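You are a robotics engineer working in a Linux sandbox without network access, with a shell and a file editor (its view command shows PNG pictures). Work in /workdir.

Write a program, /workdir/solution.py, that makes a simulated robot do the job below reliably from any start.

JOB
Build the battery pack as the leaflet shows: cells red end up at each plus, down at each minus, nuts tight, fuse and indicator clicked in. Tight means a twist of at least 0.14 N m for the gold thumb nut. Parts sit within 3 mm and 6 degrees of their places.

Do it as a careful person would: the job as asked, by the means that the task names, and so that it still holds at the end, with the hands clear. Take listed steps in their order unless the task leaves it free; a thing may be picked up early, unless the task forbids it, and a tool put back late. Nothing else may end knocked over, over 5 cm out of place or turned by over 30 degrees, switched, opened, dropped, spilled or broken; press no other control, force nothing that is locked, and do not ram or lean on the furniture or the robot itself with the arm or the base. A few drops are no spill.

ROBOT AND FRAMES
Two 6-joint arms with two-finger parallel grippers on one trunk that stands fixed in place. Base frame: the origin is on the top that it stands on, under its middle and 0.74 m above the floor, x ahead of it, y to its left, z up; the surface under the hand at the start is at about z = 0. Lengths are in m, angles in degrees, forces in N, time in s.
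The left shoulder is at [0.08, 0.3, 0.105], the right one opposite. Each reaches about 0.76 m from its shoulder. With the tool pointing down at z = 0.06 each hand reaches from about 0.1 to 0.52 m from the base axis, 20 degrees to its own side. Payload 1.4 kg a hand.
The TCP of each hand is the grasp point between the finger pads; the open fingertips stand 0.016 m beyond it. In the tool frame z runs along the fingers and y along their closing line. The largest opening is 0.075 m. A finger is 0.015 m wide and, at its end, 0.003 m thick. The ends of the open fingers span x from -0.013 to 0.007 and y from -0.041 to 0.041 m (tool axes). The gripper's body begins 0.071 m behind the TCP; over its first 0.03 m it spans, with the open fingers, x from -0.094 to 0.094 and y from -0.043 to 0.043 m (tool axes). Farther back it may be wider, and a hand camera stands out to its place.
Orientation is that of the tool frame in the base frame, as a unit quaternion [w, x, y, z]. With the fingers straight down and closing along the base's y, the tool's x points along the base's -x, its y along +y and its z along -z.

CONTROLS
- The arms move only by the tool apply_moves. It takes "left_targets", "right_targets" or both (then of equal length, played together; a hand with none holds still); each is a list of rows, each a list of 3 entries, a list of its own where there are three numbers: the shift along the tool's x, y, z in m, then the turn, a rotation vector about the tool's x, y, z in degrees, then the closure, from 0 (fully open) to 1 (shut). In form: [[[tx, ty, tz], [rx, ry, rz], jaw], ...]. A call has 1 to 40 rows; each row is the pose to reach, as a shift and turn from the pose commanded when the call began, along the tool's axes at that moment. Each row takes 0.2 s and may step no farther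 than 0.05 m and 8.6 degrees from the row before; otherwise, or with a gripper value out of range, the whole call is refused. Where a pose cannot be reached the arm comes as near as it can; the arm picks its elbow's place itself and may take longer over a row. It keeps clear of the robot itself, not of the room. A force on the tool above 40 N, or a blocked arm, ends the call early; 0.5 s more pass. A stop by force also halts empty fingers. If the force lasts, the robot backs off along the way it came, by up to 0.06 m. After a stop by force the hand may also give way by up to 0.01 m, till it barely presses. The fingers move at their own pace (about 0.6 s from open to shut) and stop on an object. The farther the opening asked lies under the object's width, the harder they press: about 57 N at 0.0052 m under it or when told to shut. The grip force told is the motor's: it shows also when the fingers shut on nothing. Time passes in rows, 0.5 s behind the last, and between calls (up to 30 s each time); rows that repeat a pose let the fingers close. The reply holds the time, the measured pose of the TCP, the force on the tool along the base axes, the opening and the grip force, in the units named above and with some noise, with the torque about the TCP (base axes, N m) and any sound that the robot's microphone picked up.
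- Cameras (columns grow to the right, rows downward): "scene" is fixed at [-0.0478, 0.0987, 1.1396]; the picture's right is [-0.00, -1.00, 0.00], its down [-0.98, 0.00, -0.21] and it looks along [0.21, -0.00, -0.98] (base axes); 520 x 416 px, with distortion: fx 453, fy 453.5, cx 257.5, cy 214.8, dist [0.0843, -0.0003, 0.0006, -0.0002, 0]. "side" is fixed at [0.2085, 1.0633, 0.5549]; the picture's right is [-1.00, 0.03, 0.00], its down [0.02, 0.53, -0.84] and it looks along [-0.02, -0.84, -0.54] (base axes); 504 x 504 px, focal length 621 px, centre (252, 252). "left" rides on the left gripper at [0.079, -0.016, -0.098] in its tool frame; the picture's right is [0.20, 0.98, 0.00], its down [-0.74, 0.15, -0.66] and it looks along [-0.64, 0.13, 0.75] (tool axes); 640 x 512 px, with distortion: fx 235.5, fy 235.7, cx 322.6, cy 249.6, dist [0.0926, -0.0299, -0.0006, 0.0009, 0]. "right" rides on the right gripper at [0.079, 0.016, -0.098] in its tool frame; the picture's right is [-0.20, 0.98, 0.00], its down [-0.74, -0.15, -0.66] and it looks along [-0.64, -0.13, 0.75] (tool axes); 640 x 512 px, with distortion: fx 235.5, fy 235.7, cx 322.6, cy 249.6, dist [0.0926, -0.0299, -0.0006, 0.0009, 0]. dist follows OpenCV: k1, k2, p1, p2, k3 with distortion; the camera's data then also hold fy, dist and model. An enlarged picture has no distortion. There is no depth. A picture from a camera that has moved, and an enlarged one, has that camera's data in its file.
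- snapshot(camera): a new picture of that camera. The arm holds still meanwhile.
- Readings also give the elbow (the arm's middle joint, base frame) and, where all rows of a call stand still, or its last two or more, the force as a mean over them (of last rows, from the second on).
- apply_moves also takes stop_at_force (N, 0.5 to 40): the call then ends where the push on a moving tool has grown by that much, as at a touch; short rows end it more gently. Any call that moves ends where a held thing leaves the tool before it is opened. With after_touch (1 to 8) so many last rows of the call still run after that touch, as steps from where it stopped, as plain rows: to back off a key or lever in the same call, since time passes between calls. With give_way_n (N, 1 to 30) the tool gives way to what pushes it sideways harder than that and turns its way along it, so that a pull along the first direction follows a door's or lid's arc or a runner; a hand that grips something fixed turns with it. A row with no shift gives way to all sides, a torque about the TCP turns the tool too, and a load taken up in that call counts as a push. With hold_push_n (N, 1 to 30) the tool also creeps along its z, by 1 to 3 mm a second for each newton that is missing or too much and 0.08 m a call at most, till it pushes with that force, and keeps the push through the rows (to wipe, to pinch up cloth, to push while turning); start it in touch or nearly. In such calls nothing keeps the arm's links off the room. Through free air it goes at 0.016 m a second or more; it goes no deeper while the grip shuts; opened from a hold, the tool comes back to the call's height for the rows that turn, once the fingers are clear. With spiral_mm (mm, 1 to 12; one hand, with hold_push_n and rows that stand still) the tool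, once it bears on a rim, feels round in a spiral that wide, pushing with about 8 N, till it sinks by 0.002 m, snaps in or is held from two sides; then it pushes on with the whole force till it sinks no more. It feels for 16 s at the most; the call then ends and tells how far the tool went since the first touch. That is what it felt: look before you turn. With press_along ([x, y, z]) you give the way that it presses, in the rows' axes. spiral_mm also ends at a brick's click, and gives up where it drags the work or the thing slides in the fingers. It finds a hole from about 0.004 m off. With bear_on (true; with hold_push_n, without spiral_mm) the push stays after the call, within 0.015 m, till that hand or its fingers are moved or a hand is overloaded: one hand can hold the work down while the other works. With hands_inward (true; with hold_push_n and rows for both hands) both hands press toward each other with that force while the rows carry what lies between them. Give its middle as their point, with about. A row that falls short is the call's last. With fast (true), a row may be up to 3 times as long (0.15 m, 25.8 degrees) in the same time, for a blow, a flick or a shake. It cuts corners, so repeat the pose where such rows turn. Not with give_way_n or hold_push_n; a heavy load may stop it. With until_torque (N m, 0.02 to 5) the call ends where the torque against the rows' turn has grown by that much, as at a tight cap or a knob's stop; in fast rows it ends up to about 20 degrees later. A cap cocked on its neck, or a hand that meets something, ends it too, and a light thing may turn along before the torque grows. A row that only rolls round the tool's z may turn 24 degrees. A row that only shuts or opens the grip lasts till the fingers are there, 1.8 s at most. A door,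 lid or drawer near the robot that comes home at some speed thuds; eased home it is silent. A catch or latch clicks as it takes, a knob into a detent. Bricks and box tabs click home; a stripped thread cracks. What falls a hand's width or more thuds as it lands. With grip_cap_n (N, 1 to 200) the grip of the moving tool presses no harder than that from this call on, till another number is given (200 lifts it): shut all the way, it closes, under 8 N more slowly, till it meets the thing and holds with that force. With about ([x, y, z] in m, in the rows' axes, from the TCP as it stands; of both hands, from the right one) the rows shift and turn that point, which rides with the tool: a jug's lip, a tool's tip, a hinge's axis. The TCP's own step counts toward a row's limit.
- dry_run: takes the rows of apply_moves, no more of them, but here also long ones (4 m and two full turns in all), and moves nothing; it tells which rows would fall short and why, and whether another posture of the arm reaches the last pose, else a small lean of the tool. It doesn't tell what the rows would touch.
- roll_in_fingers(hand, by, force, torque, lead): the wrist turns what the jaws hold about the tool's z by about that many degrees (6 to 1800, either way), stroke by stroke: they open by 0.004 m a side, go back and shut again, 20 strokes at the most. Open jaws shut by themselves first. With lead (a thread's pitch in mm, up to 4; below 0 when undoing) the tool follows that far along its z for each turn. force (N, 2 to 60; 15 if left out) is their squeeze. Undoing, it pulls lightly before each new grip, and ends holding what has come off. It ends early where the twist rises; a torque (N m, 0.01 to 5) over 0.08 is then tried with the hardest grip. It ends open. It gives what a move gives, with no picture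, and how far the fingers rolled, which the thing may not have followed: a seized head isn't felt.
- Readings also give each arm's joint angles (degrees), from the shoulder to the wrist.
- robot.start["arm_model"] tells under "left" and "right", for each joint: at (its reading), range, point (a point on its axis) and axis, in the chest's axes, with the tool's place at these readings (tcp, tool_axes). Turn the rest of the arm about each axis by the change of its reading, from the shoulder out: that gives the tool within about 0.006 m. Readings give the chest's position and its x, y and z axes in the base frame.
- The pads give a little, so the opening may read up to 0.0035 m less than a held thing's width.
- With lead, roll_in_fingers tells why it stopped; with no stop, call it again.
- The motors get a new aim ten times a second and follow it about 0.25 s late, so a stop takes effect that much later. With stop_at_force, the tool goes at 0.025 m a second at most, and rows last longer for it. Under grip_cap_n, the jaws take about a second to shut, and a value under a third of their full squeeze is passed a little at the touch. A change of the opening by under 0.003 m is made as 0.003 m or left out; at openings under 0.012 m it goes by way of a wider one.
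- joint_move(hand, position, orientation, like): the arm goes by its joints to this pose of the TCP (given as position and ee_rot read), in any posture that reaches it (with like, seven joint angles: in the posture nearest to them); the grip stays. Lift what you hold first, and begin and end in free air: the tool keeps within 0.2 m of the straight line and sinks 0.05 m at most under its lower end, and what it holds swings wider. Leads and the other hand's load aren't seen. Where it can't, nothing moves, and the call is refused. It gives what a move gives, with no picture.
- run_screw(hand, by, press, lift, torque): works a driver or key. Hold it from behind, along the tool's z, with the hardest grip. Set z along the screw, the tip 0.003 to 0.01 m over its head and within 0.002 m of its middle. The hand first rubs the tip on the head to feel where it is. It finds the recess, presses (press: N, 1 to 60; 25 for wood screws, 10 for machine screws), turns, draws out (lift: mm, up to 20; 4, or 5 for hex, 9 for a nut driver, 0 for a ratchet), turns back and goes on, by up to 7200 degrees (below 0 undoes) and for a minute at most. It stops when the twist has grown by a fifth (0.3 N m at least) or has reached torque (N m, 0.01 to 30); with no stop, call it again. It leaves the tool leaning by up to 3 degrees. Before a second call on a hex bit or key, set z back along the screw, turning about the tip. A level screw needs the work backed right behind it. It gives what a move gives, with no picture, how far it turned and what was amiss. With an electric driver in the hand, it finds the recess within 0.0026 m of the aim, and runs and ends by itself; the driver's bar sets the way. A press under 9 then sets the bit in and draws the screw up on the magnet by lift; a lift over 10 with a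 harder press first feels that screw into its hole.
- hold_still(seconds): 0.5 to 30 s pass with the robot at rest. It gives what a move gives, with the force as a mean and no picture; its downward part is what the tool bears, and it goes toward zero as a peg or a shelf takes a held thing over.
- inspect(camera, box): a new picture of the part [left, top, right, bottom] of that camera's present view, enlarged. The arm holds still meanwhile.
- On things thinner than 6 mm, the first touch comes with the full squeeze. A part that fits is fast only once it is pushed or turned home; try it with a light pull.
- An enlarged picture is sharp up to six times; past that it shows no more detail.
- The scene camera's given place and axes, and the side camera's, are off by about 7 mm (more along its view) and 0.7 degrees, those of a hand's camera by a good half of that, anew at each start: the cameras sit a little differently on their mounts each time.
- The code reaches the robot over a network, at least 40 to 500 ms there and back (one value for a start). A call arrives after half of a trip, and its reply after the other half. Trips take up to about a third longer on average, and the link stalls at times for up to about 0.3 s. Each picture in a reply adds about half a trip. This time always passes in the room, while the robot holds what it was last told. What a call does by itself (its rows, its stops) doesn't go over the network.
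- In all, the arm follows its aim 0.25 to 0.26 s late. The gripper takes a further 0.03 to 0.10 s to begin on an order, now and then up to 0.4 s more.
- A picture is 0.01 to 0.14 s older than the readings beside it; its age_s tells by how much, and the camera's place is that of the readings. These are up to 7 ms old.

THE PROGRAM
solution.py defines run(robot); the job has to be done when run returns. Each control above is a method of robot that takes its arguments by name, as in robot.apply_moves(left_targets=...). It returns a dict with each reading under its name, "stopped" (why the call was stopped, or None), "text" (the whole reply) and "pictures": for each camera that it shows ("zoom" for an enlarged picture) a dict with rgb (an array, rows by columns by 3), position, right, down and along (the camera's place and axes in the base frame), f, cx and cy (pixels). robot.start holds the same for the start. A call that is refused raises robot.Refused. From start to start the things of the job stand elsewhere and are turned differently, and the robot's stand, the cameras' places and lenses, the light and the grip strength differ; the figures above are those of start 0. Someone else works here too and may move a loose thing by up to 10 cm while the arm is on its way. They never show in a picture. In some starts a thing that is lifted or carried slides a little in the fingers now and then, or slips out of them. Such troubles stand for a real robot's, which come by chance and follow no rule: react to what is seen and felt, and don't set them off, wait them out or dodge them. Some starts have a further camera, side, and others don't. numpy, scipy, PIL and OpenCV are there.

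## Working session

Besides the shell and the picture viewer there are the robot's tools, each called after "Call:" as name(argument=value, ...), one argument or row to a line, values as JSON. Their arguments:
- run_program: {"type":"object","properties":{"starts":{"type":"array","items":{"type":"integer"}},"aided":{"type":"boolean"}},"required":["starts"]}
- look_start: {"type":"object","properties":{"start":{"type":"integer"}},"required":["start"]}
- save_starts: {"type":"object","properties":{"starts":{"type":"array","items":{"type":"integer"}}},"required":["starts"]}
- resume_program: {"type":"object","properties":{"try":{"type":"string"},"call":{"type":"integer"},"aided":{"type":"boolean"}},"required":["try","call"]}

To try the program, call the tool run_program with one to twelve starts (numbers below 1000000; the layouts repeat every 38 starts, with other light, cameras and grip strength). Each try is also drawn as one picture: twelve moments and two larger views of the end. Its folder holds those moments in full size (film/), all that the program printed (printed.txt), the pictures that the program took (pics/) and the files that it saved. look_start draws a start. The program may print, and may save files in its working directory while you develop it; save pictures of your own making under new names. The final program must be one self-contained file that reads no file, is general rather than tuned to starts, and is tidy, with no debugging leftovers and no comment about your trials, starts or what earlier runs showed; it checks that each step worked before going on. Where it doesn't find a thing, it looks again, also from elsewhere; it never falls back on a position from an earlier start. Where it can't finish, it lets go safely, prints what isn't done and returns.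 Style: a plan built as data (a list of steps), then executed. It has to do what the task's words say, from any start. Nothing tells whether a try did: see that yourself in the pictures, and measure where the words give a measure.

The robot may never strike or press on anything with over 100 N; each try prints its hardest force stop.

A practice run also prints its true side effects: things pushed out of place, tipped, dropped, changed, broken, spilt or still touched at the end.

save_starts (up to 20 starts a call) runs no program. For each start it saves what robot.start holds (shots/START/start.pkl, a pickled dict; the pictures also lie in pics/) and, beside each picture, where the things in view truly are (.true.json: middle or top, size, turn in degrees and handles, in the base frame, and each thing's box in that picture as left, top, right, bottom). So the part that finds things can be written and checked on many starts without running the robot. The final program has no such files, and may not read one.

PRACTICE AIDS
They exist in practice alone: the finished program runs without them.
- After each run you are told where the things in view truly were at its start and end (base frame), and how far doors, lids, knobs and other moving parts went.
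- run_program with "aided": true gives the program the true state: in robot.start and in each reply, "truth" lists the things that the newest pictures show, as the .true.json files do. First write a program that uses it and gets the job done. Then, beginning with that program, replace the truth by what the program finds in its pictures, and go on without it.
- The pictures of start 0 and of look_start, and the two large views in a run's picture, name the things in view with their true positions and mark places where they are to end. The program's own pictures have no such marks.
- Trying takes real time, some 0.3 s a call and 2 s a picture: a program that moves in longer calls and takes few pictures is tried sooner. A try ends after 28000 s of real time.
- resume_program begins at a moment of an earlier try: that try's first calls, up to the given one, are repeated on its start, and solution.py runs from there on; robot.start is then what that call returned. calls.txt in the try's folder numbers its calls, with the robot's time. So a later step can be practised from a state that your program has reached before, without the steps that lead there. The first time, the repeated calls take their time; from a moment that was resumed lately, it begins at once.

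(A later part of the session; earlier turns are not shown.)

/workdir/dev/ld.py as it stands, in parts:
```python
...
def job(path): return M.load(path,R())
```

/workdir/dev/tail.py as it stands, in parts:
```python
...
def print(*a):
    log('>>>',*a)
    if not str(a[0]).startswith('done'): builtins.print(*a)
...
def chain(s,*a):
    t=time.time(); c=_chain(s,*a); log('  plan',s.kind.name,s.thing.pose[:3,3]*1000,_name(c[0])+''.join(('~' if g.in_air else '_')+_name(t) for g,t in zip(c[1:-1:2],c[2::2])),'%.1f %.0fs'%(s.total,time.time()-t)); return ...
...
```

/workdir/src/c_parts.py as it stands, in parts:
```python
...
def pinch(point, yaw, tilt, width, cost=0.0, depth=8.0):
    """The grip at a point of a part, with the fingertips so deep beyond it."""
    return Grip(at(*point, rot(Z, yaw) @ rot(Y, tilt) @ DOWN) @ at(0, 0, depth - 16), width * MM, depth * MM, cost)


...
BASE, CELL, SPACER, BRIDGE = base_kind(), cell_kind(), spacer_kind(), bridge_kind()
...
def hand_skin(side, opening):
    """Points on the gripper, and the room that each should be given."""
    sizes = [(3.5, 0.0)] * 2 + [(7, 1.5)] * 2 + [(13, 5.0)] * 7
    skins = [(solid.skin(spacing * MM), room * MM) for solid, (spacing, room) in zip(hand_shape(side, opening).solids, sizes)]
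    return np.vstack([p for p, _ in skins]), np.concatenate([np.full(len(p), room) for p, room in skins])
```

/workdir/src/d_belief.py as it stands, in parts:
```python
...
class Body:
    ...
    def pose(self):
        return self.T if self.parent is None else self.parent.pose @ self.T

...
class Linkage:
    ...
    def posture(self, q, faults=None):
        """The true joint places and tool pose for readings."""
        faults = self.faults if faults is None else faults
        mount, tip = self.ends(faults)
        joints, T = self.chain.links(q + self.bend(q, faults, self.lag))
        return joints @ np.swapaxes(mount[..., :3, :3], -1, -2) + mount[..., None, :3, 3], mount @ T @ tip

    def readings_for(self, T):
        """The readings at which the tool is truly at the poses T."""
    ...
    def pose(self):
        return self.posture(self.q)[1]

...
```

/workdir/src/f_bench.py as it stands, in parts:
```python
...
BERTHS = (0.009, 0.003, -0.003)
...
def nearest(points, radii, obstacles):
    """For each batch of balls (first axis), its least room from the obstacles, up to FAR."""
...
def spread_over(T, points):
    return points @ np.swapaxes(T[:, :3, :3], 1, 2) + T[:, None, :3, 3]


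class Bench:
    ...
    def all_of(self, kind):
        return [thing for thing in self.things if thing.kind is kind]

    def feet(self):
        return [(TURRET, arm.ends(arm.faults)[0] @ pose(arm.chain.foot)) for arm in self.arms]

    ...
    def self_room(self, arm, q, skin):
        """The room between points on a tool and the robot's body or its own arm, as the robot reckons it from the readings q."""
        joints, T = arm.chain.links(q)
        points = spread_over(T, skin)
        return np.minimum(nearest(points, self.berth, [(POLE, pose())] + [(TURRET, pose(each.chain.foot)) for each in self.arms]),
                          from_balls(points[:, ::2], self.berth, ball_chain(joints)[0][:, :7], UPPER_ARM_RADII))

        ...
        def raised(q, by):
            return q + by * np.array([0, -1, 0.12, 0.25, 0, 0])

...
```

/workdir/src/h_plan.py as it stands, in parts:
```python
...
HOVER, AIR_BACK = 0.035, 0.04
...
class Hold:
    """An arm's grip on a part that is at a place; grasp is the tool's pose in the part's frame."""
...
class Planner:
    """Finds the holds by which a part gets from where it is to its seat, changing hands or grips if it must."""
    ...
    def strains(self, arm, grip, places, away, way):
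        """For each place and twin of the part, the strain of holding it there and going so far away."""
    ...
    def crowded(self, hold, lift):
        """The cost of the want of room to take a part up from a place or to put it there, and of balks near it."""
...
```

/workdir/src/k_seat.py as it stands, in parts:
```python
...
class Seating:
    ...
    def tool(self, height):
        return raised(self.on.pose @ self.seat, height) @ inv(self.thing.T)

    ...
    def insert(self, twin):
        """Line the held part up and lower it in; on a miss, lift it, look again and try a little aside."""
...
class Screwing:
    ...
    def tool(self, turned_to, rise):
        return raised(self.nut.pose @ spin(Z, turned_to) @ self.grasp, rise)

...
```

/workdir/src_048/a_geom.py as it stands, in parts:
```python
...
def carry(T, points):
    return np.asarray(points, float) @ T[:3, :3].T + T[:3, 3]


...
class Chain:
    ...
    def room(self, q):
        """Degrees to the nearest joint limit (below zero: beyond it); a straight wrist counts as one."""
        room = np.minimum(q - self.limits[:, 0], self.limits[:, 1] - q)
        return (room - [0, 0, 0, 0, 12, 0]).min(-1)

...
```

```bash
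cd /workdir; cp -r src src_055; grep -v "find\|creep\|pack " runs/055_start94/log.txt | awk '/STEP 4/{p=1} p' | cut -c1-200 | head -90
```

```text
c208 t220 STEP 4 cell red end down at minus 2 real 289
c208 t220   plan cell [ 402.69 -234.13    4.01] R+0@53~L+165@11 7.1 5s
c213 t229     look r cel 0.89/125 d0.8 a0.1
c216 t231     look r cel 0.88/124 d0.8 a0.1
c218 t233     gripped w 16.7 F 58
c220 t235     look r cel 0.98/111 d0.2 a0.3
c220 t235   plan cell [ 401.08 -234.19   32.72] R+0@54~L+165@11 7.1 3s
c223 t241     look r cel 0.98/110 d0.1 a0.1
c226 t245     look l cel 0.95/133 d0.5 a0.4
c229 t247     look l cel 0.93/127 d0.4 a0.2
c231 t250     gripped w 16.9 F 58
c234 t253     look l cel 0.89/132 d0.6 a0.3
c234 t253   plan cell [231.03  93.56 238.17] L+160@11 1.1 2s
c240 t262    !! apply_moves {'heard': 'thud'} stopped in row 4 (left hand): the held thing left the tool; the commanded pose is now the measured one
c240 t262 >>> cell red end down at minus 2: the left arm was stopped: stopped in row 4 (left hand): the held thing left the tool; the commanded pose is now the measured one
c256 t270   found ['cell'] missing []
c259 t274   found [] missing ['cell']
c259 t274 >>> cell red end down at minus 2: the cell is not where it was
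c274 t281   found ['cell'] missing []
c277 t286   found ['cell'] missing []
c277 t286   plan cell [ 455.37 -219.2     4.  ] R+0@53~L+165@11 7.4 2s
c282 t297     look r cel 0.88/124 d0.4 a0.2
c286 t299     look r cel 0.88/125 d0.5 a0.1
c289 t303     gripped w 16.9 F 58
c291 t304     look r cel 0.96/110 d0.7 a0.1
c291 t304   plan cell [ 454.53 -219.09   33.58] R+0@53~L+165@11 7.1 3s
c296 t312     look r cel 0.99/111 d0.1 a0.1
c299 t317     look l cel 0.96/120 d4.2 a0.3
c303 t320     look l cel 0.93/126 d1.1 a0.1
c308 t324     gripped w 16.7 F 58
c311 t327     look l cel 0.90/130 d0.7 a0.2
c311 t327   plan cell [195.97 -44.14 244.67] L+162@11 1.2 6s
c316 t337     look l cel 0.83/131 d0.2 a0.1
c317 t337     look l cel 0.78/78 d0.0 a0.1; bas 0.95/412 d5.3 a0.8; cel 0.00/0 d0.0 a0.0
c324 t344     look l cel 0.53/36 d0.0 a0.0; bas 0.95/383 d1.4 a0.3; cel 0.00/0 d0.0 a0.0
c324 t344     doubt 21.1 0.35 F [0.1 1.  0.1]
c329 t350     down 1.9 0.78 F [ 0.3 -0.7  1.1]
c330 t350     look l cel 0.72/22 d0.0 a0.0; bas 0.92/415 d0.5 a0.2; cel 0.90/21 d0.0 a0.0
c330 t350     seen 1.3 0.74 F [ 0.3 -0.7  1.1]
c333 t354     look l cel 0.66/43 d1.2 a0.1; bas 0.94/505 d0.6 a0.1; cel 0.81/52 d0.1 a0.0
c333 t354     home 0.7 0.26 F [ 0.7  0.2 -1.4]
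c333 t354 >>> done: cell red end down at minus 2
c333 t354 STEP 5 cell red end down at minus 3 real 444
c333 t354 >>> cell red end down at minus 3: no hand can take the cell
c340 t372   found ['cell'] missing []
c340 t372 >>> cell red end down at minus 3: no hand can take the cell
c347 t391   found ['cell'] missing []
c347 t391 >>> cell red end down at minus 3: no hand can take the cell
c354 t409   found ['cell'] missing []
c354 t409 >>> cell red end down at minus 3: no hand can take the cell
c361 t430   found ['cell'] missing []
c361 t430 >>> cell red end down at minus 3: no hand can take the cell
c368 t448   found ['cell'] missing []
c368 t448 >>> cell red end down at minus 3: no hand can take the cell
c375 t470   found [] missing ['cell']
c375 t470 >>> cell red end down at minus 3: no hand can take the cell
c382 t488   found [] missing ['cell']
c382 t488 >>> cell red end down at minus 3: the cell is not where it was
c397 t495   found [] missing ['cell']
c410 t504   found [] missing ['cell']
c419 t504   found [] missing ['cell']
c428 t504   found [] missing ['cell']
c437 t504   found [] missing ['cell']
c450 t517   found [] missing ['cell']
c459 t517   found [] missing ['cell']
c468 t517   found [] missing ['cell']
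c477 t517   found [] missing ['cell']
c490 t533   found [] missing ['cell']
c499 t533   found [] missing ['cell']
c508 t533   found [] missing ['cell']
c517 t533   found [] missing ['cell']
c534 t555   found [] missing ['cell']
c543 t555   found [] missing ['cell']
c552 t555   found [] missing ['cell']
c561 t555   found [] missing ['cell']
c574 t572   found [] missing ['cell']
c583 t572   found ['cell'] missing []
c588 t582   found [] missing ['cell']
c588 t582 >>> cell red end down at minus 3: the cell is not where it was
c603 t590   found [] missing ['cell']
c616 t600   found [] missing ['cell']
c625 t600   found [] missing ['cell']
c634 t600   found [] missing ['cell']
c643 t600   found [] missing ['cell']
c656 t613   found [] missing ['cell']
c665 t613   found [] missing ['cell']
c674 t613   found [] missing ['cell']
c683 t613   found [] missing ['cell']
c696 t629   found [] missing ['cell']
c705 t629   found [] missing ['cell']
```

View /workdir/runs/055_start94/film.png

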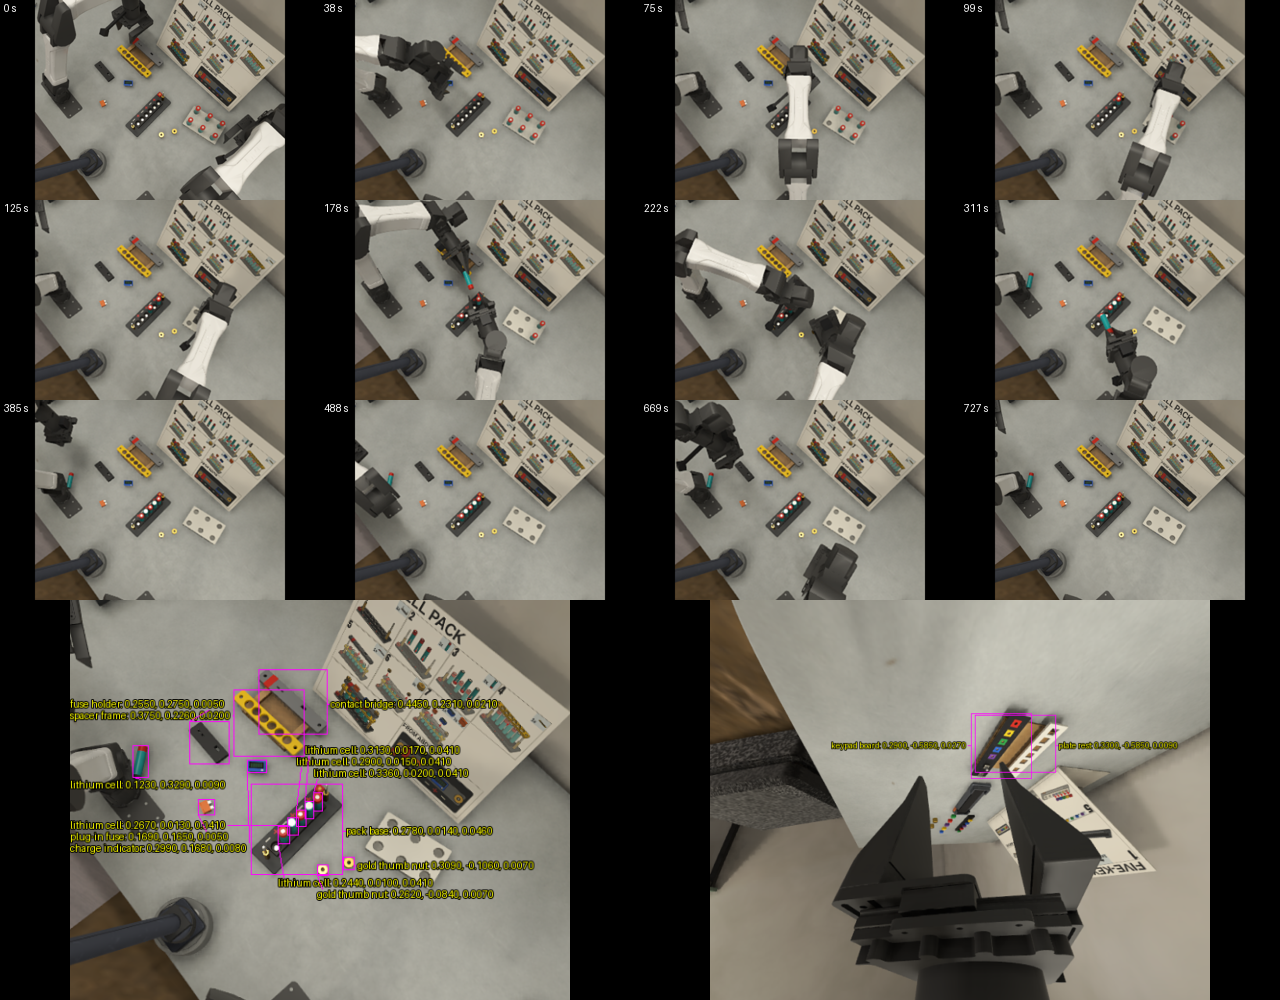

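```bash
cd /workdir; cat dev/ld.py; ls runs/055_start94/*.pkl | tail -3; cat > /tmp/t.py <<'EOF'
import sys; sys.path.insert(0,'/workdir/dev')
from ld import *
import glob
j=job(glob.glob('/workdir/runs/055_start94/s5_*.pkl')[0]); b=j.bench
c=[t for t in b.all_of(CELL) if not t.step][0]
print(c.pose[:3,3],carry(c.pose,np.array([[0,0,.065]])),[a.chain.foot for a in b.arms],[T[:3,3] for _,T in b.feet()], b.arms[0].chain.limits)
for berth in BERTHS:
    b.berth=berth
    p=Planner(b,c)
    grips=[pinch((0,0,z),0,t,18,0,d) for z in (5,15,32.5,50,60) for t in range(-180,180,15) for d in (5,)]
    n=0
    for g in grips:
        for arm in b.arms:
            cost=p.strains(arm,g,c.pose[None],raised,HOVER)[0]
            for k in np.flatnonzero(np.isfinite(cost)):
                h=Hold(arm,g,c.pose,CELL.twins[k],0)
                cr=p.crowded(h,HOVER)
                if np.isfinite(cr): n+=1; print(berth,arm.side,(g.T@[0,0,.011,1])[2],h.tool[:3,2],round(cr,1),cost[k]) if n<8 else 0
    print(berth,n)
EOF
OMP_NUM_THREADS=1 python3 /tmp/t.py
```

```text
import sys,os,types,pickle
os.chdir('/tmp')
src=open('/workdir/solution.py').read()
M=types.ModuleType('M'); sys.modules['M']=M; exec(compile(src,'solution.py','exec'),M.__dict__)
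globals().update({k:v for k,v in M.__dict__.items() if not k.startswith('__') and k!='print'})
os.chdir('/workdir')
class R:
    n=0;t=0
def job(path): return M.load(path,R())
runs/055_start94/s3_147.pkl
runs/055_start94/s4_208.pkl
runs/055_start94/s5_333.pkl
[0.1  0.29 0.01] [[0.15 0.34 0.01]] [array([0.06, 0.3 , 0.  ]), array([ 0.06, -0.3 ,  0.  ])] [array([ 0.06,  0.28, -0.  ]), array([ 0.06, -0.32, -0.  ])] [[-148.    173.  ]
 [ -88.    118.  ]
 [  26.77  175.  ]
 [ -88.     88.  ]
 [   2.    178.  ]
 [-118.    118.  ]]
0.009 0
0.003 0
-0.003 0
```

```bash
cd /workdir; cat src/i_find.py
```

```text
from h_plan import *

# ------------------------------------------------------- finding the things

HUES = {"red": (-14, 11), "orange": (11, 33), "yellow": (33, 70), "blue": (198, 245)}
WORK_RADIUS = 0.53
REST_HEIGHT, REST_SPAN, IN_TRAY, IN_HOLDER = 0.016, 0.07, 0.004, 0.003
FIXTURES = (LEAFLET, TRAY, HOLDER, REST)

# What is looked for: the kind, how many, and the spots that give it away (colour, place on it in mm, area in mm2).
INVENTORY = [
    (LEAFLET, 1, [("orange", on_leaflet([66, 44, 0]), 40, 700), ("red", on_leaflet([40.5, 44.5, 0]), 60, 900)]),
    (BASE, 1, [("dark", (0, 0, 12), 5000, 22000), ("red", (-88, -22, 15), 60, 700)]),
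    (BRIDGE, 1, [("red", (-64, 0, 8), 150, 1200)]),
    (SPACER, 1, [("yellow", (0, 0, 6), 1200, 9000)]),
    (TRAY, 1, [("bright", (0, 0, 16), 3000, 18000)] + [("red", (x, 27, 63), 60, 700) for x in (-52, 0, 52)]),
    (CELL, 6, [("red", (0, 0, 60), 50, 800)]),
    (INDICATOR, 1, [("blue", (0, 0, 13), 100, 1500)]),
    (FUSE, 1, [("orange", (0, 0, 15.5), 60, 800)]),
    (HOLDER, 1, [("dark", (0, 0, 8), 1200, 6000)]),
    (NUT, 2, [("yellow", (0, 0, 9), 30, 700), ("bright", (0, 0, 13), 60, 600), ("dark", (0, 0, 13), 8, 150)]),
]


def tints(view):
    """The picture's hue, saturation and value, with the table's colour taken as white."""
    uv = np.mgrid[:view.size[0]:8, :view.size[1]:8].reshape(2, -1).T
    places = view.at_height(uv, 0.0)
    column, row = uv[(places[:, 0] > 0.08) & (places[:, 0] < 0.45) & (np.abs(places[:, 1]) < 1)].T
    table = np.median(view.smooth[row, column], 0) if len(row) else view.smooth.mean((0, 1))
    return np.moveaxis(cv2.cvtColor(view.smooth / np.maximum(table, 1), cv2.COLOR_RGB2HSV), 2, 0)


def spots_in(view):
    """For each colour, the middles of its patches and their areas (square radians)."""
    hue, saturation, value = tints(view)
    level = value / np.maximum(cv2.resize(ndimage.median_filter(value[::16, ::16], 21), value.shape[::-1]), 0.01)
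    masks = {name: ((hue - low) % 360 < high - low) & (saturation > 0.3) & (value > 0.15) for name, (low, high) in HUES.items()}
    masks.update(dark=(level < 0.6) & (saturation < 0.5), bright=level > 1.12)
    spots = {}
    for name, mask in masks.items():
        mask = cv2.morphologyEx(mask.astype(np.uint8), cv2.MORPH_OPEN, np.ones((3, 3)))
        _, _, stats, middles = cv2.connectedComponentsWithStats(mask)
        spots[name] = (middles[1:], stats[1:, cv2.CC_STAT_AREA] / view.f.prod())
    return spots


def on_ground(view, mask):
    """For each cell of the ground, whether it lies in a mask of the view or outside the picture."""
    uv = view.project(GROUND.reshape(-1, 3)).reshape(*GROUND.shape[:2], 2)
    size = max(round(view.f[0] / 180), 1)
    return (sample(cv2.blur(mask.astype(np.float32), (size, size)), uv) > 0.3) | ~view.within(uv, size + 3)


def unlike_table(view):
    """The pixels that show anything but bare table."""
    _, saturation, value = tints(view)
    log = np.log(value + 0.05)
    return (saturation > 0.22) | (np.abs(log) > 0.7) | (cv2.morphologyEx(log, cv2.MORPH_GRADIENT, np.ones((5, 5))) > 0.22)


def lying_spread(kind, T, shift, yaw, disturbed, on_table=False):
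    """How a thing on the bench may be off a pose: by a shift (mm) and a yaw (degrees), and a little in its lie."""
    rise, lean = {LEAFLET: (4.0, 1.5), FUSE: (1.5, 4.0), INDICATOR: (2.0, 5.0), CELL: (1.0, 0.3)}.get(kind, (0.5, 0.3))
    if disturbed and kind.grips:
        rise, lean = (0.5, 2.0) if on_table else (3.0, max(lean, 3.0))
    upright = kind.round and abs(T[2, 2]) > 0.9
    return spread_of((shift, shift, rise), (lean, lean, 0.01 if upright else yaw), T[:3, :3])


class Sighting:
    """A fit in a view, the share of the outline that was in sight, and how unusual that way of lying is."""

    def __init__(self, view, fit, share, oddity):
        self.view, self.fit = view, fit
        self.merit = fit.score * min(share / 0.7, 1) - oddity


class Finder:
    """Finds things in wide views by their colours and outlines."""

    def __init__(self, bench, eyes):
        self.bench, self.eyes = bench, eyes
        self.disturbed, self.mirages = False, []

    def arms_in(self, name):
        return [(shape, T, grow if name in CAMERA_MOUNTS else 0.012) for shape, T, grow in self.eyes.arm_hiders(self.bench.arms, name)]

    def prepared(self, view):
        view.arms, view.spots = self.arms_in(view.name), spots_in(view)
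        return view

    def wanting(self, kind, count):
        return count - len(self.bench.all_of(kind))

    def missing(self):
        return [kind for kind, count, _ in INVENTORY if self.wanting(kind, count)]

    def hiders(self, view, thing=None):
        found = [(other.shape, other.pose, 0.001) for other in self.bench.things if other is not thing] + view.arms
        return [(shape, inv(view.pose) @ T, grow) for shape, T, grow in found]

    def over(self, kind, point):
        """Whether a point is above a fixture."""
        return any((np.abs(carry(inv(fixture.pose), point))[:2] < fixture.shape.half[:2]).all() for fixture in self.bench.all_of(kind))

    def lies(self, kind):
        """The ways in which a kind of thing may lie, the usual ones first, and how odd each is.

        A nut that lies collar up also looks much like an upright one, but not the other way round;
        a plain face of the bridge or the indicator is easily seen in any outline of theirs."""
        usual = [pose()] if kind in FIXTURES + (BASE,) else kind.rests[:1] + [pose(IN_HOLDER * Z)] * (kind is FUSE)
        odd = 0.12 if kind in (BRIDGE, INDICATOR) else 0.04
        return [(lie, 0.0) for lie in usual] + [(lie, -0.12 if kind is NUT and lie[2, 2] < -0.9 else odd)
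                                                 for lie in kind.rests[1:] if self.disturbed]

    def perch(self, kind, T):
        """The height of what a thing at the pose T stands on."""
        if kind in (SPACER, BRIDGE):
            return REST_HEIGHT if self.over(REST, T[:3, 3]) or not self.bench.all_of(REST) else 0.0
        return IN_TRAY if kind is CELL and T[2, 2] > 0.9 and self.over(TRAY, T[:3, 3]) else 0.0

    def guesses(self, view, kind, point, uv):
        """Poses that put a point of a thing at a pixel, with their spreads and oddities."""
        step = min(math.degrees(0.016 / kind.shape.radius), 30)
        A = adjoint(pose(point * (X if kind is LEAFLET else 1)))
        for lie, oddity in self.lies(kind):
            upright = kind.round and abs(lie[2, 2]) > 0.9
            whole = 180 if len(kind.twins) == 2 and abs(lie[2, 2]) > 0.9 and not point[:2].any() else 360
            for yaw in (-98, -90, -82) if kind is LEAFLET else (0,) if upright else np.arange(0, whole, step):
                T = spin(Z, yaw) @ lie
                for _ in range(2):
                    T = raised(T, lie[2, 3] + self.perch(kind, T) - T[2, 3])
                    T = shifted(T, view.at_height(uv, carry(T, point)[2])[0] - carry(T, point))
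                spread = lying_spread(kind, T, 2 + 30 * min(kind.shape.radius, 0.1), max(step / 3, 3), self.disturbed)
                yield T, A @ spread @ A.T, oddity

    def looks_of(self, kind):
        """A kind's shape; for the base, with what has been fitted to it."""
        return next((joined(thing, riders) for thing, riders in self.bench.lost.items() if thing.kind is kind), kind.shape)

    def unclaimed(self, eye, places):
        """Which places have no known part at them or before them, and no leaflet behind them."""
        free, far = np.ones(len(places), bool), np.linalg.norm(places - eye, axis=1)
        for thing in self.bench.things:
            back = inv(thing.pose)
            for solid in () if thing.kind in FIXTURES[1:] else thing.shape.solids:
                hit, first = solid.crossing(carry(back, eye), carry(back, places), 0.001)
                free &= ~(hit & ((first < 1 + 0.015 / far) | (thing.kind is LEAFLET)))
        return free

    def sightings(self, view, kind, clue, count):
        """Fits of a kind of thing at those spots of a view that suit it best."""
        colour, point, least, most = clue
        point, (middles, areas) = np.array(point) * MM, view.spots[colour]
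        places = view.at_height(middles, point[2])
        far = np.linalg.norm(places - view.pose[:3, 3], axis=1)
        sizes = areas * far ** 2 / MM ** 2
        squarely = (places - view.pose[:3, 3]) @ view.pose[:3, 2] / far
        likely = (sizes > least) & (sizes * squarely ** 3 < most) & self.unclaimed(view.pose[:3, 3], places)
        likely &= (places[:, 0] > -0.02) & (places[:, 0] < 0.7)
        for base in self.bench.all_of(BASE):
            likely &= np.linalg.norm(places - base.pose[:3, 3], axis=1) < WORK_RADIUS
        shape, options = self.looks_of(kind), []
        for k in np.flatnonzero(likely):
            part = view.around(middles[k], (2 * kind.shape.radius + 0.02) * view.f[0] / far[k] + 10)
            trials = {}
            for T, spread, oddity in self.guesses(view, kind, point, middles[k]):
                fitter = Fitter(part, shape, inv(view.pose) @ T, spread)
                trials.setdefault(round(T[2, 2], 1), []).append((fitter.scatter(fitter.guess, 1.0, 120)[1].max(), oddity, fitter))
            options += [trial for group in trials.values() for trial in sorted(group, key=lambda trial: -trial[0])[:3]]
        hiders, found = self.hiders(view), []
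        for _, oddity, fitter in sorted(options, key=lambda option: -option[0])[:(3 * count + 4) * (1 + self.disturbed)]:
            fit = fit_shape(fitter.view, shape, fitter.guess, 2 * fitter.spread, hiders)
            oddity += 0.15 * sum(seen is kind and gap(T, view.pose @ fit.T)[0] < 0.025 for seen, T in self.mirages)
            found.append(Sighting(view, fit, fit.count / max(len(outlines(fitter.view, shape, fit.T)[0]), 1), oddity))
        return found

    def clashes(self, kind, T):
        """Whether a thing at that pose would be inside another."""
        inside = carry(T, kind.shape.middle + 0.3 * (kind.shape.corners - kind.shape.middle))
        return any(other.shape.distance(carry(inv(other.pose), inside), FAR).min() < -0.002 for other in self.bench.things)

    def take_in(self, kind, view, fit):
        """Add a thing that was found; a part that has nothing else to rest on rests on the table."""
        T = view.pose @ fit.T
        corners = carry(T, kind.shape.corners)
        alone = nearest(corners[None], np.zeros(1), [(other.shape, other.pose) for other in self.bench.things])[0] > 0.006
        on_table = self.disturbed and bool(kind.grips) and corners[:, 2].min() < (0.006 if alone else 0)
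        T = raised(T, -corners[:, 2].min() * on_table)
        thing = self.bench.add(kind, T, lying_spread(kind, T, 40, 20, self.disturbed, on_table))
        self.eyes.learn(view, thing, tempered(fit, kind.shape))
        thing.examined = not self.disturbed and kind not in (FUSE, INDICATOR)
        thing.faint |= thing.missed_at is not None and np.linalg.norm(thing.middle - thing.missed_at) < 0.005
        return thing

    def search(self, views):
        """Look in the views for all that is still wanting; gives what was found."""
        new = []
        for kind, count, clues in INVENTORY:
            for clue in clues:
                if not self.wanting(kind, count):
                    break
                for view in views:
                    view.pose = self.eyes.cameras[view.name].pose
                found = [sighting for view in views for sighting in self.sightings(view, kind, clue, self.wanting(kind, count))]
                found.sort(key=lambda sighting: -sighting.merit)
                self.note(kind, clue, found)
                for sighting in found:
                    enough = GOOD_FIT if kind in (SPACER, TRAY, LEAFLET) else SURE_FIT
                    if (self.wanting(kind, count) and min(sighting.merit, sighting.fit.score) > enough
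                            and not self.clashes(kind, sighting.view.pose @ sighting.fit.T)):
                        new.append(self.take_in(kind, sighting.view, sighting.fit))
            if kind is BASE and self.wanting(kind, count):
                break
        self.place_rest()
        return new

    def place_rest(self):
        """The rest is known from the two frames that lie on it."""
        frames = self.bench.all_of(SPACER) + self.bench.all_of(BRIDGE)
        if len(frames) == 2 and not self.bench.all_of(REST):
            spacer, bridge = frames
            side = np.sign((inv(bridge.pose) @ spacer.pose)[1, 3])
            rest = self.bench.add(REST, pose((0, side * REST_SPAN / 2, -REST_HEIGHT)), spread_of((1.5, 1.5, 0.3), 0.3))
            rest.parent = bridge
            rest.attach(None)

    def map_clutter(self, views):
        """Mark as out of bounds whatever else stands on the bench, and what could not be seen."""
        bench, shape = self.bench, GROUND.shape[:2]
        away = np.ones(shape, bool)
        cells = (corners_of([thing for thing in bench.things if thing.kind is not LEAFLET]) - GROUND[0, 0])[:, :2] / GRID
        away[tuple(np.clip(np.rint(cells), 0, np.array(shape) - 1).astype(int).T)] = False
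        apart = ndimage.distance_transform_edt(away) * GRID
        odd, shaded, known = np.ones(shape, bool), np.ones(shape, bool), np.zeros(shape, bool)
        for view in views:
            view.pose = self.eyes.cameras[view.name].pose
            arms = view.covered(view.arms + [(POLE, pose(), 0.02)])
            outside = on_ground(view, np.zeros_like(arms))
            odd &= on_ground(view, unlike_table(view) | arms)
            shaded &= on_ground(view, arms) & ~outside
            known |= on_ground(view, view.covered([(thing.shape, thing.pose, 0.012) for thing in bench.things])) & ~outside
        bench.bare = (~odd | known) & (apart < 0.2)
        odd &= ~known & (apart > 0.08) & (GROUND[..., 0] > 0.1)
        for arm in bench.arms:
            odd &= np.linalg.norm(GROUND - arm.chain.foot, axis=2) > 0.15
        labels = ndimage.label(odd & ~shaded | ndimage.binary_closing(odd & ~shaded, iterations=2))[0]
        areas = np.bincount(labels.ravel())[labels] * GRID ** 2
        heights = np.where((labels > 0) & (areas > 2.5e-4), np.minimum(0.6 * np.sqrt(areas) + 0.01, 0.1), 0.04 * (odd & shaded))
        bench.clutter = Terrain(np.maximum(heights, backdrop(0.52) * (apart > 0.1)))

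    def note(self, *_):
        pass
```

```bash
cd /workdir; cat > /tmp/t.py <<'EOF'
import sys; sys.path.insert(0,'/workdir/dev')
from ld import *
import glob
j=job(glob.glob('/workdir/runs/055_start94/s5_*.pkl')[0]); b=j.bench
c=[t for t in b.all_of(CELL) if not t.step][0]
b.berth=-0.003
p=Planner(b,c)
res=[]
for z in (32.5,50,60):
  for t in range(-180,180,15):
    g=pinch((0,0,z),0,t,18,0,5)
    for arm in b.arms:
        cost=p.strains(arm,g,c.pose[None],raised,HOVER)[0]
        for k in np.flatnonzero(np.isfinite(cost)):
            h=Hold(arm,g,c.pose,CELL.twins[k],0)
            if h.tool[2,2]>-0.1 or abs(h.tool[2,1])>0.3: continue
            q=arm.readings_for(np.array([raised(h.tool,x) for x in (0,0.012,0.026,HOVER)]))
            joints,T=arm.posture(q); skin,m=hand_skin(arm.side,34); pts=spread_over(T,skin)
            res.append((b.room(arm,q,34,p.obstacles).min()*1000,arm.side,z,t,h.tool[:3,2].round(2),h.tool[:3,0].round(2),'feet %.1f self %.1f table %.1f obst %.1f'%(nearest(pts,b.berth-.004,b.feet()).min()*1000,b.self_room(arm,q,skin).min()*1000,(pts[...,2]-m).min()*1000,nearest(pts,m,p.obstacles).min()*1000)))
for r in sorted(res,key=lambda r:-r[0])[:14]: print(*r)
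print(len(res))
EOF
OMP_NUM_THREADS=1 python3 /tmp/t.py; sed -n 60,187p src/a_geom.py
```

```text
2.1128892697134525 left 60 -60 [-0.38 -0.33 -0.87] [-0.62 -0.6   0.5 ] feet 29.3 self 11.7 table 2.1 obst 30.0
2.0900626002582703 left 50 -60 [-0.38 -0.33 -0.87] [-0.62 -0.6   0.5 ] feet 22.2 self 4.6 table 2.1 obst 30.0
-1.7138084353332181 left 60 -90 [-0.19  0.21 -0.96] [-0.73 -0.69 -0.  ] feet 3.9 self 2.8 table -1.7 obst 30.0
-1.743066756584484 left 50 -90 [-0.19  0.21 -0.96] [-0.73 -0.69 -0.  ] feet 3.7 self 2.2 table -1.7 obst 30.0
-1.870926005475615 left 60 -75 [-0.37  0.02 -0.93] [-0.65 -0.72  0.25] feet 24.1 self 19.1 table -1.9 obst 30.0
-1.895058054755993 left 50 -75 [-0.37  0.02 -0.93] [-0.65 -0.72  0.25] feet 19.3 self 15.2 table -1.9 obst 30.0
-1.937806889780333 left 32.5 -75 [-0.37  0.02 -0.93] [-0.65 -0.72  0.25] feet 9.7 self 6.9 table -1.9 obst 30.0
-1.978533147298095 left 60 -60 [-0.53 -0.16 -0.83] [-0.53 -0.7   0.48] feet 28.8 self 26.3 table -2.0 obst 30.0
-2.00043081627398 left 50 -60 [-0.53 -0.16 -0.83] [-0.53 -0.7   0.48] feet 22.0 self 19.5 table -2.0 obst 30.0
-2.0217315271617116 left 60 -60 [-0.22 -0.49 -0.84] [-0.71 -0.51  0.48] feet 27.2 self -2.0 table -1.3 obst 30.0
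-2.0393473154245756 left 32.5 -60 [-0.53 -0.16 -0.83] [-0.53 -0.7   0.48] feet 10.0 self 7.6 table -2.0 obst 30.0
-3.562441751511029 left 32.5 -90 [-0.19  0.21 -0.96] [-0.73 -0.69 -0.  ] feet 3.7 self -3.6 table -1.8 obst 30.0
-4.078374578407709 left 60 -75 [-0.2  -0.16 -0.97] [-0.7  -0.67  0.26] feet 2.7 self -4.1 table 2.4 obst 30.0
-5.967828860639466 left 32.5 -60 [-0.38 -0.33 -0.87] [-0.62 -0.6   0.5 ] feet 10.8 self -6.0 table 2.0 obst 30.0
105
    return pose(T[..., :3, 3] + d, T[..., :3, :3])


def nudge(T, step):
    """A pose shifted and turned in its own frame."""
    return T @ pose(step[:3], rot_of(step[3:]))


def offset(A, B):
    """The nudge that takes A to B."""
    D = inv(A) @ B
    return np.r_[D[:3, 3], vec_of(D[:3, :3])]


def blend(A, B, s):
    return nudge(A, s * offset(A, B))


def gap(A, B):
    """Distance (m) and angle (degrees) between two poses."""
    cos = (np.trace(A[:3, :3].T @ B[:3, :3]) - 1) / 2
    return float(np.linalg.norm(A[:3, 3] - B[:3, 3])), math.degrees(math.acos(min(1, max(-1, cos))))


def angle(a, b):
    return math.degrees(math.acos(min(1, max(-1, float(unit(a) @ unit(b))))))


def flat(x, y, z, yaw):
    return pose((x, y, z), rot(Z, yaw))


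def adjoint(T):
    """Turns a nudge in the frame T into the same nudge in T's parent frame."""
    R, (x, y, z) = T[:3, :3], T[:3, 3]
    A = np.zeros((6, 6))
    A[:3, :3] = A[3:, 3:] = R
    A[:3, 3:] = np.array([[0, -z, y], [z, 0, -x], [-y, x, 0]]) @ R
    return A


def spread_of(shift, turn, R=np.eye(3)):
    """A covariance from likely shifts (mm) and turns (degrees), for a thing turned by R from their axes."""
    A = adjoint(pose(R=R.T))
    return A @ np.diag(np.r_[np.broadcast_to(shift, 3) * MM, np.radians(np.broadcast_to(turn, 3))] ** 2) @ A.T


# -------------------------------------------------------------- kinematics

class Chain:
    """One arm's six joints (degrees), measured out from the robot's arm model."""

    def __init__(self, model, chest):
        keep = [0, 1, 3, 4, 5, 6]
        points = np.array(model["point"], float)[keep]
        axes = np.array([unit(model["axis"][j]) for j in keep])
        tcp = np.array(model["tcp"], float)
        self.limits = np.array(model["range"], float)[keep]
        square = [0, 0, 90, 90, 90, 0]
        for j, k in enumerate(keep):
            R = rot(axes[j], square[j] - model["at"][k])
            points[j + 1:] = points[j] + (points[j + 1:] - points[j]) @ R.T
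            axes[j + 1:] = axes[j + 1:] @ R.T
            tcp = points[j] + R @ (tcp - points[j])
        points, tcp = points + chest, tcp + chest
        self.foot = np.r_[points[0, :2], 0]
        self.sense = np.sign([axes[0, 2], axes[4, 0], axes[5, 2]])
        self.shoulder = np.array([points[1, 0] - points[0, 0], points[1, 2]])
        fore = points[3] - points[2]
        self.lengths = np.array([points[2, 2] - points[1, 2], math.hypot(fore[0], fore[2]),
                                 points[3, 2] - points[4, 2]])
        self.crook = math.degrees(math.atan2(fore[0], fore[2])) - 90
        self.limits[2, 0] = max(self.limits[2, 0], 13 - self.crook)
        self.wrist = np.array([tcp[0] - points[5, 0], 0, tcp[2] - points[4, 2]])

    def links(self, q):
        """The shoulder, elbow, wrist and wrist centre, and the tool's pose."""
        q = np.asarray(q, float)
        swing = rot(Z, self.sense[0] * q[..., 0])
        pitch = np.cumsum(q[..., 1:4], -1)
        a = np.radians(pitch + [0, self.crook, 0])
        steps = self.lengths[:, None] * np.stack([np.sin(a), np.cos(a)], -1)
        plane = self.shoulder + np.cumsum(np.concatenate([0 * steps[..., :1, :], steps], -2), -2)
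        joints = plane[..., :1] * swing[..., None, :, 0] + plane[..., 1:] * Z + self.foot
        R = (swing @ rot(Y, pitch[..., 2] - 180) @ rot(X, self.sense[1] * (q[..., 4] - 90))
             @ rot(Z, self.sense[2] * q[..., 5]))
        return joints, pose(joints[..., 3, :] + R @ self.wrist, R @ DOWN)

    def tool(self, q):
        return self.links(q)[1]

    def solve(self, T):
        """The elbow-up joint angles for tool poses, whatever the limits (too far gives a straight elbow)."""
        R = T[..., :3, :3] @ DOWN
        centre = T[..., :3, 3] - R @ self.wrist - self.foot
        swing = np.degrees(np.arctan2(centre[..., 1], centre[..., 0]))
        M = rot(Z, -swing) @ R
        pitch = (np.degrees(np.arctan2(M[..., 0, 2], M[..., 2, 2])) + 250) % 360 - 70
        side = -np.degrees(np.arcsin(np.clip(M[..., 1, 2], -1, 1)))
        roll = np.degrees(np.arctan2(M[..., 1, 0], M[..., 1, 1]))
        upper, fore, neck = self.lengths
        r = np.hypot(centre[..., 0], centre[..., 1]) - neck * np.sin(np.radians(pitch)) - self.shoulder[0]
        h = centre[..., 2] - neck * np.cos(np.radians(pitch)) - self.shoulder[1]
        cos = (r * r + h * h - upper ** 2 - fore ** 2) / (2 * upper * fore)
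        bend = np.arccos(np.clip(cos, -1, 1))
        lift = np.degrees(np.arctan2(r, h) - np.arctan2(fore * np.sin(bend), upper + fore * np.cos(bend)))
        elbow = np.degrees(bend) - self.crook
        return np.stack([self.sense[0] * swing, lift, elbow, pitch - lift - elbow,
                         90 + self.sense[1] * side, self.sense[2] * roll], -1)

    def room(self, q):
        """Degrees to the nearest joint limit (below zero: beyond it); a straight wrist counts as one."""
        room = np.minimum(q - self.limits[:, 0], self.limits[:, 1] - q)
        return (room - [0, 0, 0, 0, 12, 0]).min(-1)

    def loads(self, q):
        """Roughly the torques (N m) that the arm's weight puts on its joints."""
        joints, T = self.links(q)
        swing = rot(Z, self.sense[0] * q[..., 0])
        hand = T[..., :3, 3] + T[..., :3, :3] @ [-0.02, 0, -0.09]
        out = lambda p: ((p - self.foot) * swing[..., 0]).sum(-1)
        r = [out(joints[..., k, :]) for k in range(4)] + [out(hand)]
        moment = np.cross(hand - joints[..., 3, :], -9.0 * Z)
        side_axis = (swing @ rot(Y, q[..., 1:4].sum(-1) - 180))[..., 0] * self.sense[1]
        wrist = 4.0 * (r[3] - r[2]) + 9.0 * (r[4] - r[2])
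        elbow = wrist + 22.0 * (r[2] - r[1])
        return np.stack([0 * wrist, elbow + 34.0 * (r[1] - r[0]), elbow, wrist, (moment * side_axis).sum(-1),
                         -(moment * T[..., :3, 2]).sum(-1) * self.sense[2]], -1)
```

```bash
cd /workdir; grep -v "creep\|pack \|found \[\] " runs/055_start85/log.txt | awk '/STEP 11/{p=1} p' | cut -c1-170 | head -70; ls runs/055_start85/f1*.jpg | head -30 | xargs -n1 basename | tr '\n' ' '
```

```text
c1089 t1373 STEP 11 fuse clicked in real 2042
c1092 t1376   find fuse orange left 0.87@0.06,0.45 0.87@0.06,0.45 0.76@0.07,0.44 0.76@0.07,0.44
c1092 t1376   found ['fuse'] missing []
c1092 t1376   plan fuse [ 55.3  453.39   5.42] L+107@11_R+112@11~Lf-10@19 25.1 18s
c1095 t1388     look l fus 0.87/124 d0.3 a1.2
c1098 t1391     look l fus 0.90/124 d0.5 a0.7
c1100 t1396     gripped w 31.1 F 15
c1101 t1398   plan fuse [ 55.37 452.32  35.56] L+107@11_R+112@11~Lf-10@19 20.7 12s
c1103 t1412    !! apply_moves {} stopped in row 14 (left hand): the held thing left the tool; the commanded pose is now the measured one
c1103 t1412 >>> fuse clicked in: the left arm was stopped: stopped in row 14 (left hand): the held thing left the tool; the commanded pose is now the measured one
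c1132 t1433   find fuse orange scene 0.50@0.38,0.35 0.40@0.39,0.35 0.00@0.38,0.37 0.00@0.38,0.37
c1141 t1433   find fuse orange left 0.45@0.36,0.25 0.38@0.28,0.31 0.37@0.37,0.27 0.35@0.37,0.27
c1150 t1433   find fuse orange right 0.79@0.28,0.34 0.73@0.28,0.34 0.62@0.29,0.34 0.60@0.28,0.35
c1150 t1433   found ['fuse'] missing []
c1155 t1456 >>> fuse clicked in: the fuse is not where it was
c1183 t1476   find fuse orange scene 0.38@0.39,0.35 0.00@0.38,0.37 0.00@0.38,0.37 0.00@0.38,0.37
c1192 t1476   find fuse orange left 0.52@0.28,0.26 0.39@0.28,0.31 0.37@0.37,0.27 0.33@0.37,0.26
c1201 t1476   find fuse orange right 0.59@0.28,0.37 0.57@0.28,0.34 0.55@0.28,0.34 0.51@0.29,0.36
c1223 t1501   find fuse orange scene 0.38@0.39,0.35 0.00@0.38,0.37 0.00@0.38,0.37 0.00@0.38,0.37
c1232 t1501   find fuse orange left 0.36@0.32,0.33 0.31@0.32,0.33 0.31@0.32,0.30 0.30@0.32,0.33
c1290 t1526   find fuse orange side 0.00@0.38,0.35 0.00@0.39,0.40 0.00@0.38,0.35 0.00@0.38,0.35
c1334 t1558   find fuse orange side 0.00@0.39,0.40 0.00@0.38,0.35 0.00@0.38,0.35 0.00@0.39,0.39
c1365 t1584   find fuse orange right 0.13@0.28,0.34 0.00@0.29,0.28 0.00@0.29,0.28 -0.04@0.26,0.26
c1396 t1608   find fuse orange left 0.43@0.34,0.25 0.40@0.36,0.24 0.34@0.33,0.26 0.33@0.33,0.26
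c1414 t1608 >>> not found: fuse
c1414 t1608 >>> fuse clicked in: no fuse is to be found
c1444 t1647   find fuse orange scene 0.00@0.38,0.37 0.00@0.38,0.37 0.00@0.38,0.37 -0.04@0.38,0.38
c1453 t1647   find fuse orange left 0.39@0.28,0.33 0.37@0.27,0.33 0.31@0.27,0.33 0.31@0.30,0.26
c1462 t1647   find fuse orange right 0.78@0.28,0.34 0.76@0.28,0.34 0.61@0.29,0.34 0.58@0.28,0.35
c1462 t1647   found ['fuse'] missing []
c1467 t1669   find fuse orange left 0.39@0.32,0.33 0.38@0.32,0.32 0.26@0.33,0.31 0.25@0.33,0.31
c1467 t1669 >>> fuse clicked in: the fuse is not where it was
c1495 t1690   find fuse orange scene 0.36@0.39,0.35 0.00@0.38,0.37 0.00@0.38,0.37 0.00@0.38,0.37
c1504 t1690   find fuse orange left 0.43@0.38,0.27 0.39@0.28,0.30 0.37@0.30,0.26 0.32@0.27,0.30
c1513 t1690   find fuse orange right 0.56@0.28,0.34 0.52@0.29,0.36 0.51@0.29,0.36 0.50@0.28,0.34
c1535 t1715   find fuse orange scene 0.36@0.39,0.35 0.00@0.38,0.37 0.00@0.38,0.37 0.00@0.38,0.37
c1544 t1715   find fuse orange left 0.36@0.34,0.36 0.34@0.35,0.36 0.33@0.35,0.36 0.31@0.34,0.36
c1602 t1741   find fuse orange side 0.00@0.39,0.41 0.00@0.39,0.39 0.00@0.39,0.36 0.00@0.39,0.36
c1646 t1772   find fuse orange side 0.00@0.39,0.40 0.00@0.38,0.35 0.00@0.38,0.35 0.00@0.39,0.39
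c1659 t1798   find fuse orange scene 0.00@0.30,0.30 0.00@0.30,0.30 0.00@0.30,0.30 -0.04@0.31,0.31
c1677 t1798   find fuse orange right 0.13@0.29,0.35 0.00@0.28,0.28 0.00@0.31,0.36 0.00@0.28,0.29
c1699 t1821   find fuse orange scene 0.00@0.30,0.30 0.00@0.30,0.30 0.00@0.30,0.30 -0.04@0.31,0.31
c1726 t1821 >>> not found: fuse
c1726 t1821 >>> fuse clicked in: no fuse is to be found
c1756 t1860   find fuse orange scene 0.37@0.39,0.35 0.00@0.38,0.37 0.00@0.38,0.37 0.00@0.38,0.37
c1765 t1860   find fuse orange left 0.45@0.37,0.25 0.38@0.28,0.28 0.37@0.38,0.27 0.37@0.36,0.30
c1774 t1860   find fuse orange right 0.70@0.28,0.34 0.67@0.28,0.34 0.64@0.28,0.34 0.54@0.27,0.35
c1796 t1883   find fuse orange scene 0.37@0.39,0.35 0.00@0.38,0.37 0.00@0.38,0.37 0.00@0.38,0.37
c1863 t1908   find fuse orange side 0.00@0.38,0.35 0.00@0.39,0.40 0.00@0.39,0.38 0.00@0.38,0.35
c1907 t1940   find fuse orange side 0.00@0.39,0.40 0.00@0.38,0.35 0.00@0.38,0.35 0.00@0.39,0.39
c1920 t1966   find fuse orange scene 0.00@0.30,0.30 0.00@0.30,0.30 0.00@0.30,0.30 -0.04@0.31,0.31
c1938 t1966   find fuse orange right 0.22@0.29,0.34 0.00@0.30,0.34 0.00@0.28,0.28 0.00@0.29,0.34
c1960 t1989   find fuse orange scene 0.00@0.30,0.30 0.00@0.30,0.30 0.00@0.30,0.30 -0.04@0.31,0.31
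c1969 t1989   find fuse orange left 0.42@0.29,0.27 0.41@0.28,0.35 0.39@0.28,0.33 0.37@0.29,0.27
c1987 t1989 >>> not found: fuse
c1987 t1989 >>> fuse clicked in: no fuse is to be found
c2017 t2028   find fuse orange scene 0.39@0.39,0.35 0.00@0.38,0.37 0.00@0.38,0.37 0.00@0.38,0.37
c2026 t2028   find fuse orange left 0.30@0.33,0.31 0.29@0.33,0.31 0.27@0.32,0.33 0.25@0.33,0.31
c2035 t2028   find fuse orange right 0.71@0.28,0.34 0.71@0.28,0.34 0.64@0.29,0.34 0.64@0.28,0.36
c2035 t2028   found ['fuse'] missing []
c2040 t2051   find fuse orange left 0.43@0.29,0.35 0.42@0.29,0.33 0.42@0.29,0.33 0.41@0.29,0.33
c2040 t2051 >>> fuse clicked in: the fuse is not where it was
c2068 t2071   find fuse orange scene 0.36@0.39,0.35 0.34@0.38,0.35 0.00@0.38,0.37 0.00@0.38,0.37
c2077 t2071   find fuse orange left 0.43@0.38,0.27 0.39@0.28,0.32 0.35@0.37,0.27 0.33@0.30,0.26
c2086 t2071   find fuse orange right 0.57@0.28,0.34 0.53@0.28,0.34 0.52@0.29,0.36 0.51@0.27,0.35
c2108 t2096   find fuse orange scene 0.36@0.39,0.35 0.34@0.38,0.35 0.00@0.38,0.37 0.00@0.38,0.37
c2117 t2096   find fuse orange left 0.31@0.32,0.31 0.30@0.32,0.33 0.29@0.32,0.31 0.27@0.32,0.33
c2175 t2121   find fuse orange side 0.00@0.38,0.35 0.00@0.39,0.40 0.00@0.39,0.39 0.00@0.39,0.38
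c2219 t2153   find fuse orange side 0.00@0.39,0.40 0.00@0.38,0.35 0.00@0.39,0.39 0.00@0.38,0.35
c2232 t2179   find fuse orange scene 0.00@0.30,0.30 0.00@0.30,0.30 0.00@0.30,0.30 -0.04@0.30,0.31
f1092.jpg f1119.jpg f1132.jpg f1141.jpg f1150.jpg f1155.jpg f1170.jpg f1183.jpg f1192.jpg f1201.jpg f1210.jpg f1223.jpg f1232.jpg f1241.jpg f1250.jpg f1263.jpg f1272.jpg f1281.jpg f1290.jpg f1307.jpg f1316.jpg f1325.jpg f1334.jpg f1347.jpg f1356.jpg f1365.jpg f1374.jpg f1387.jpg f1396.jpg f1405.jpg 
```

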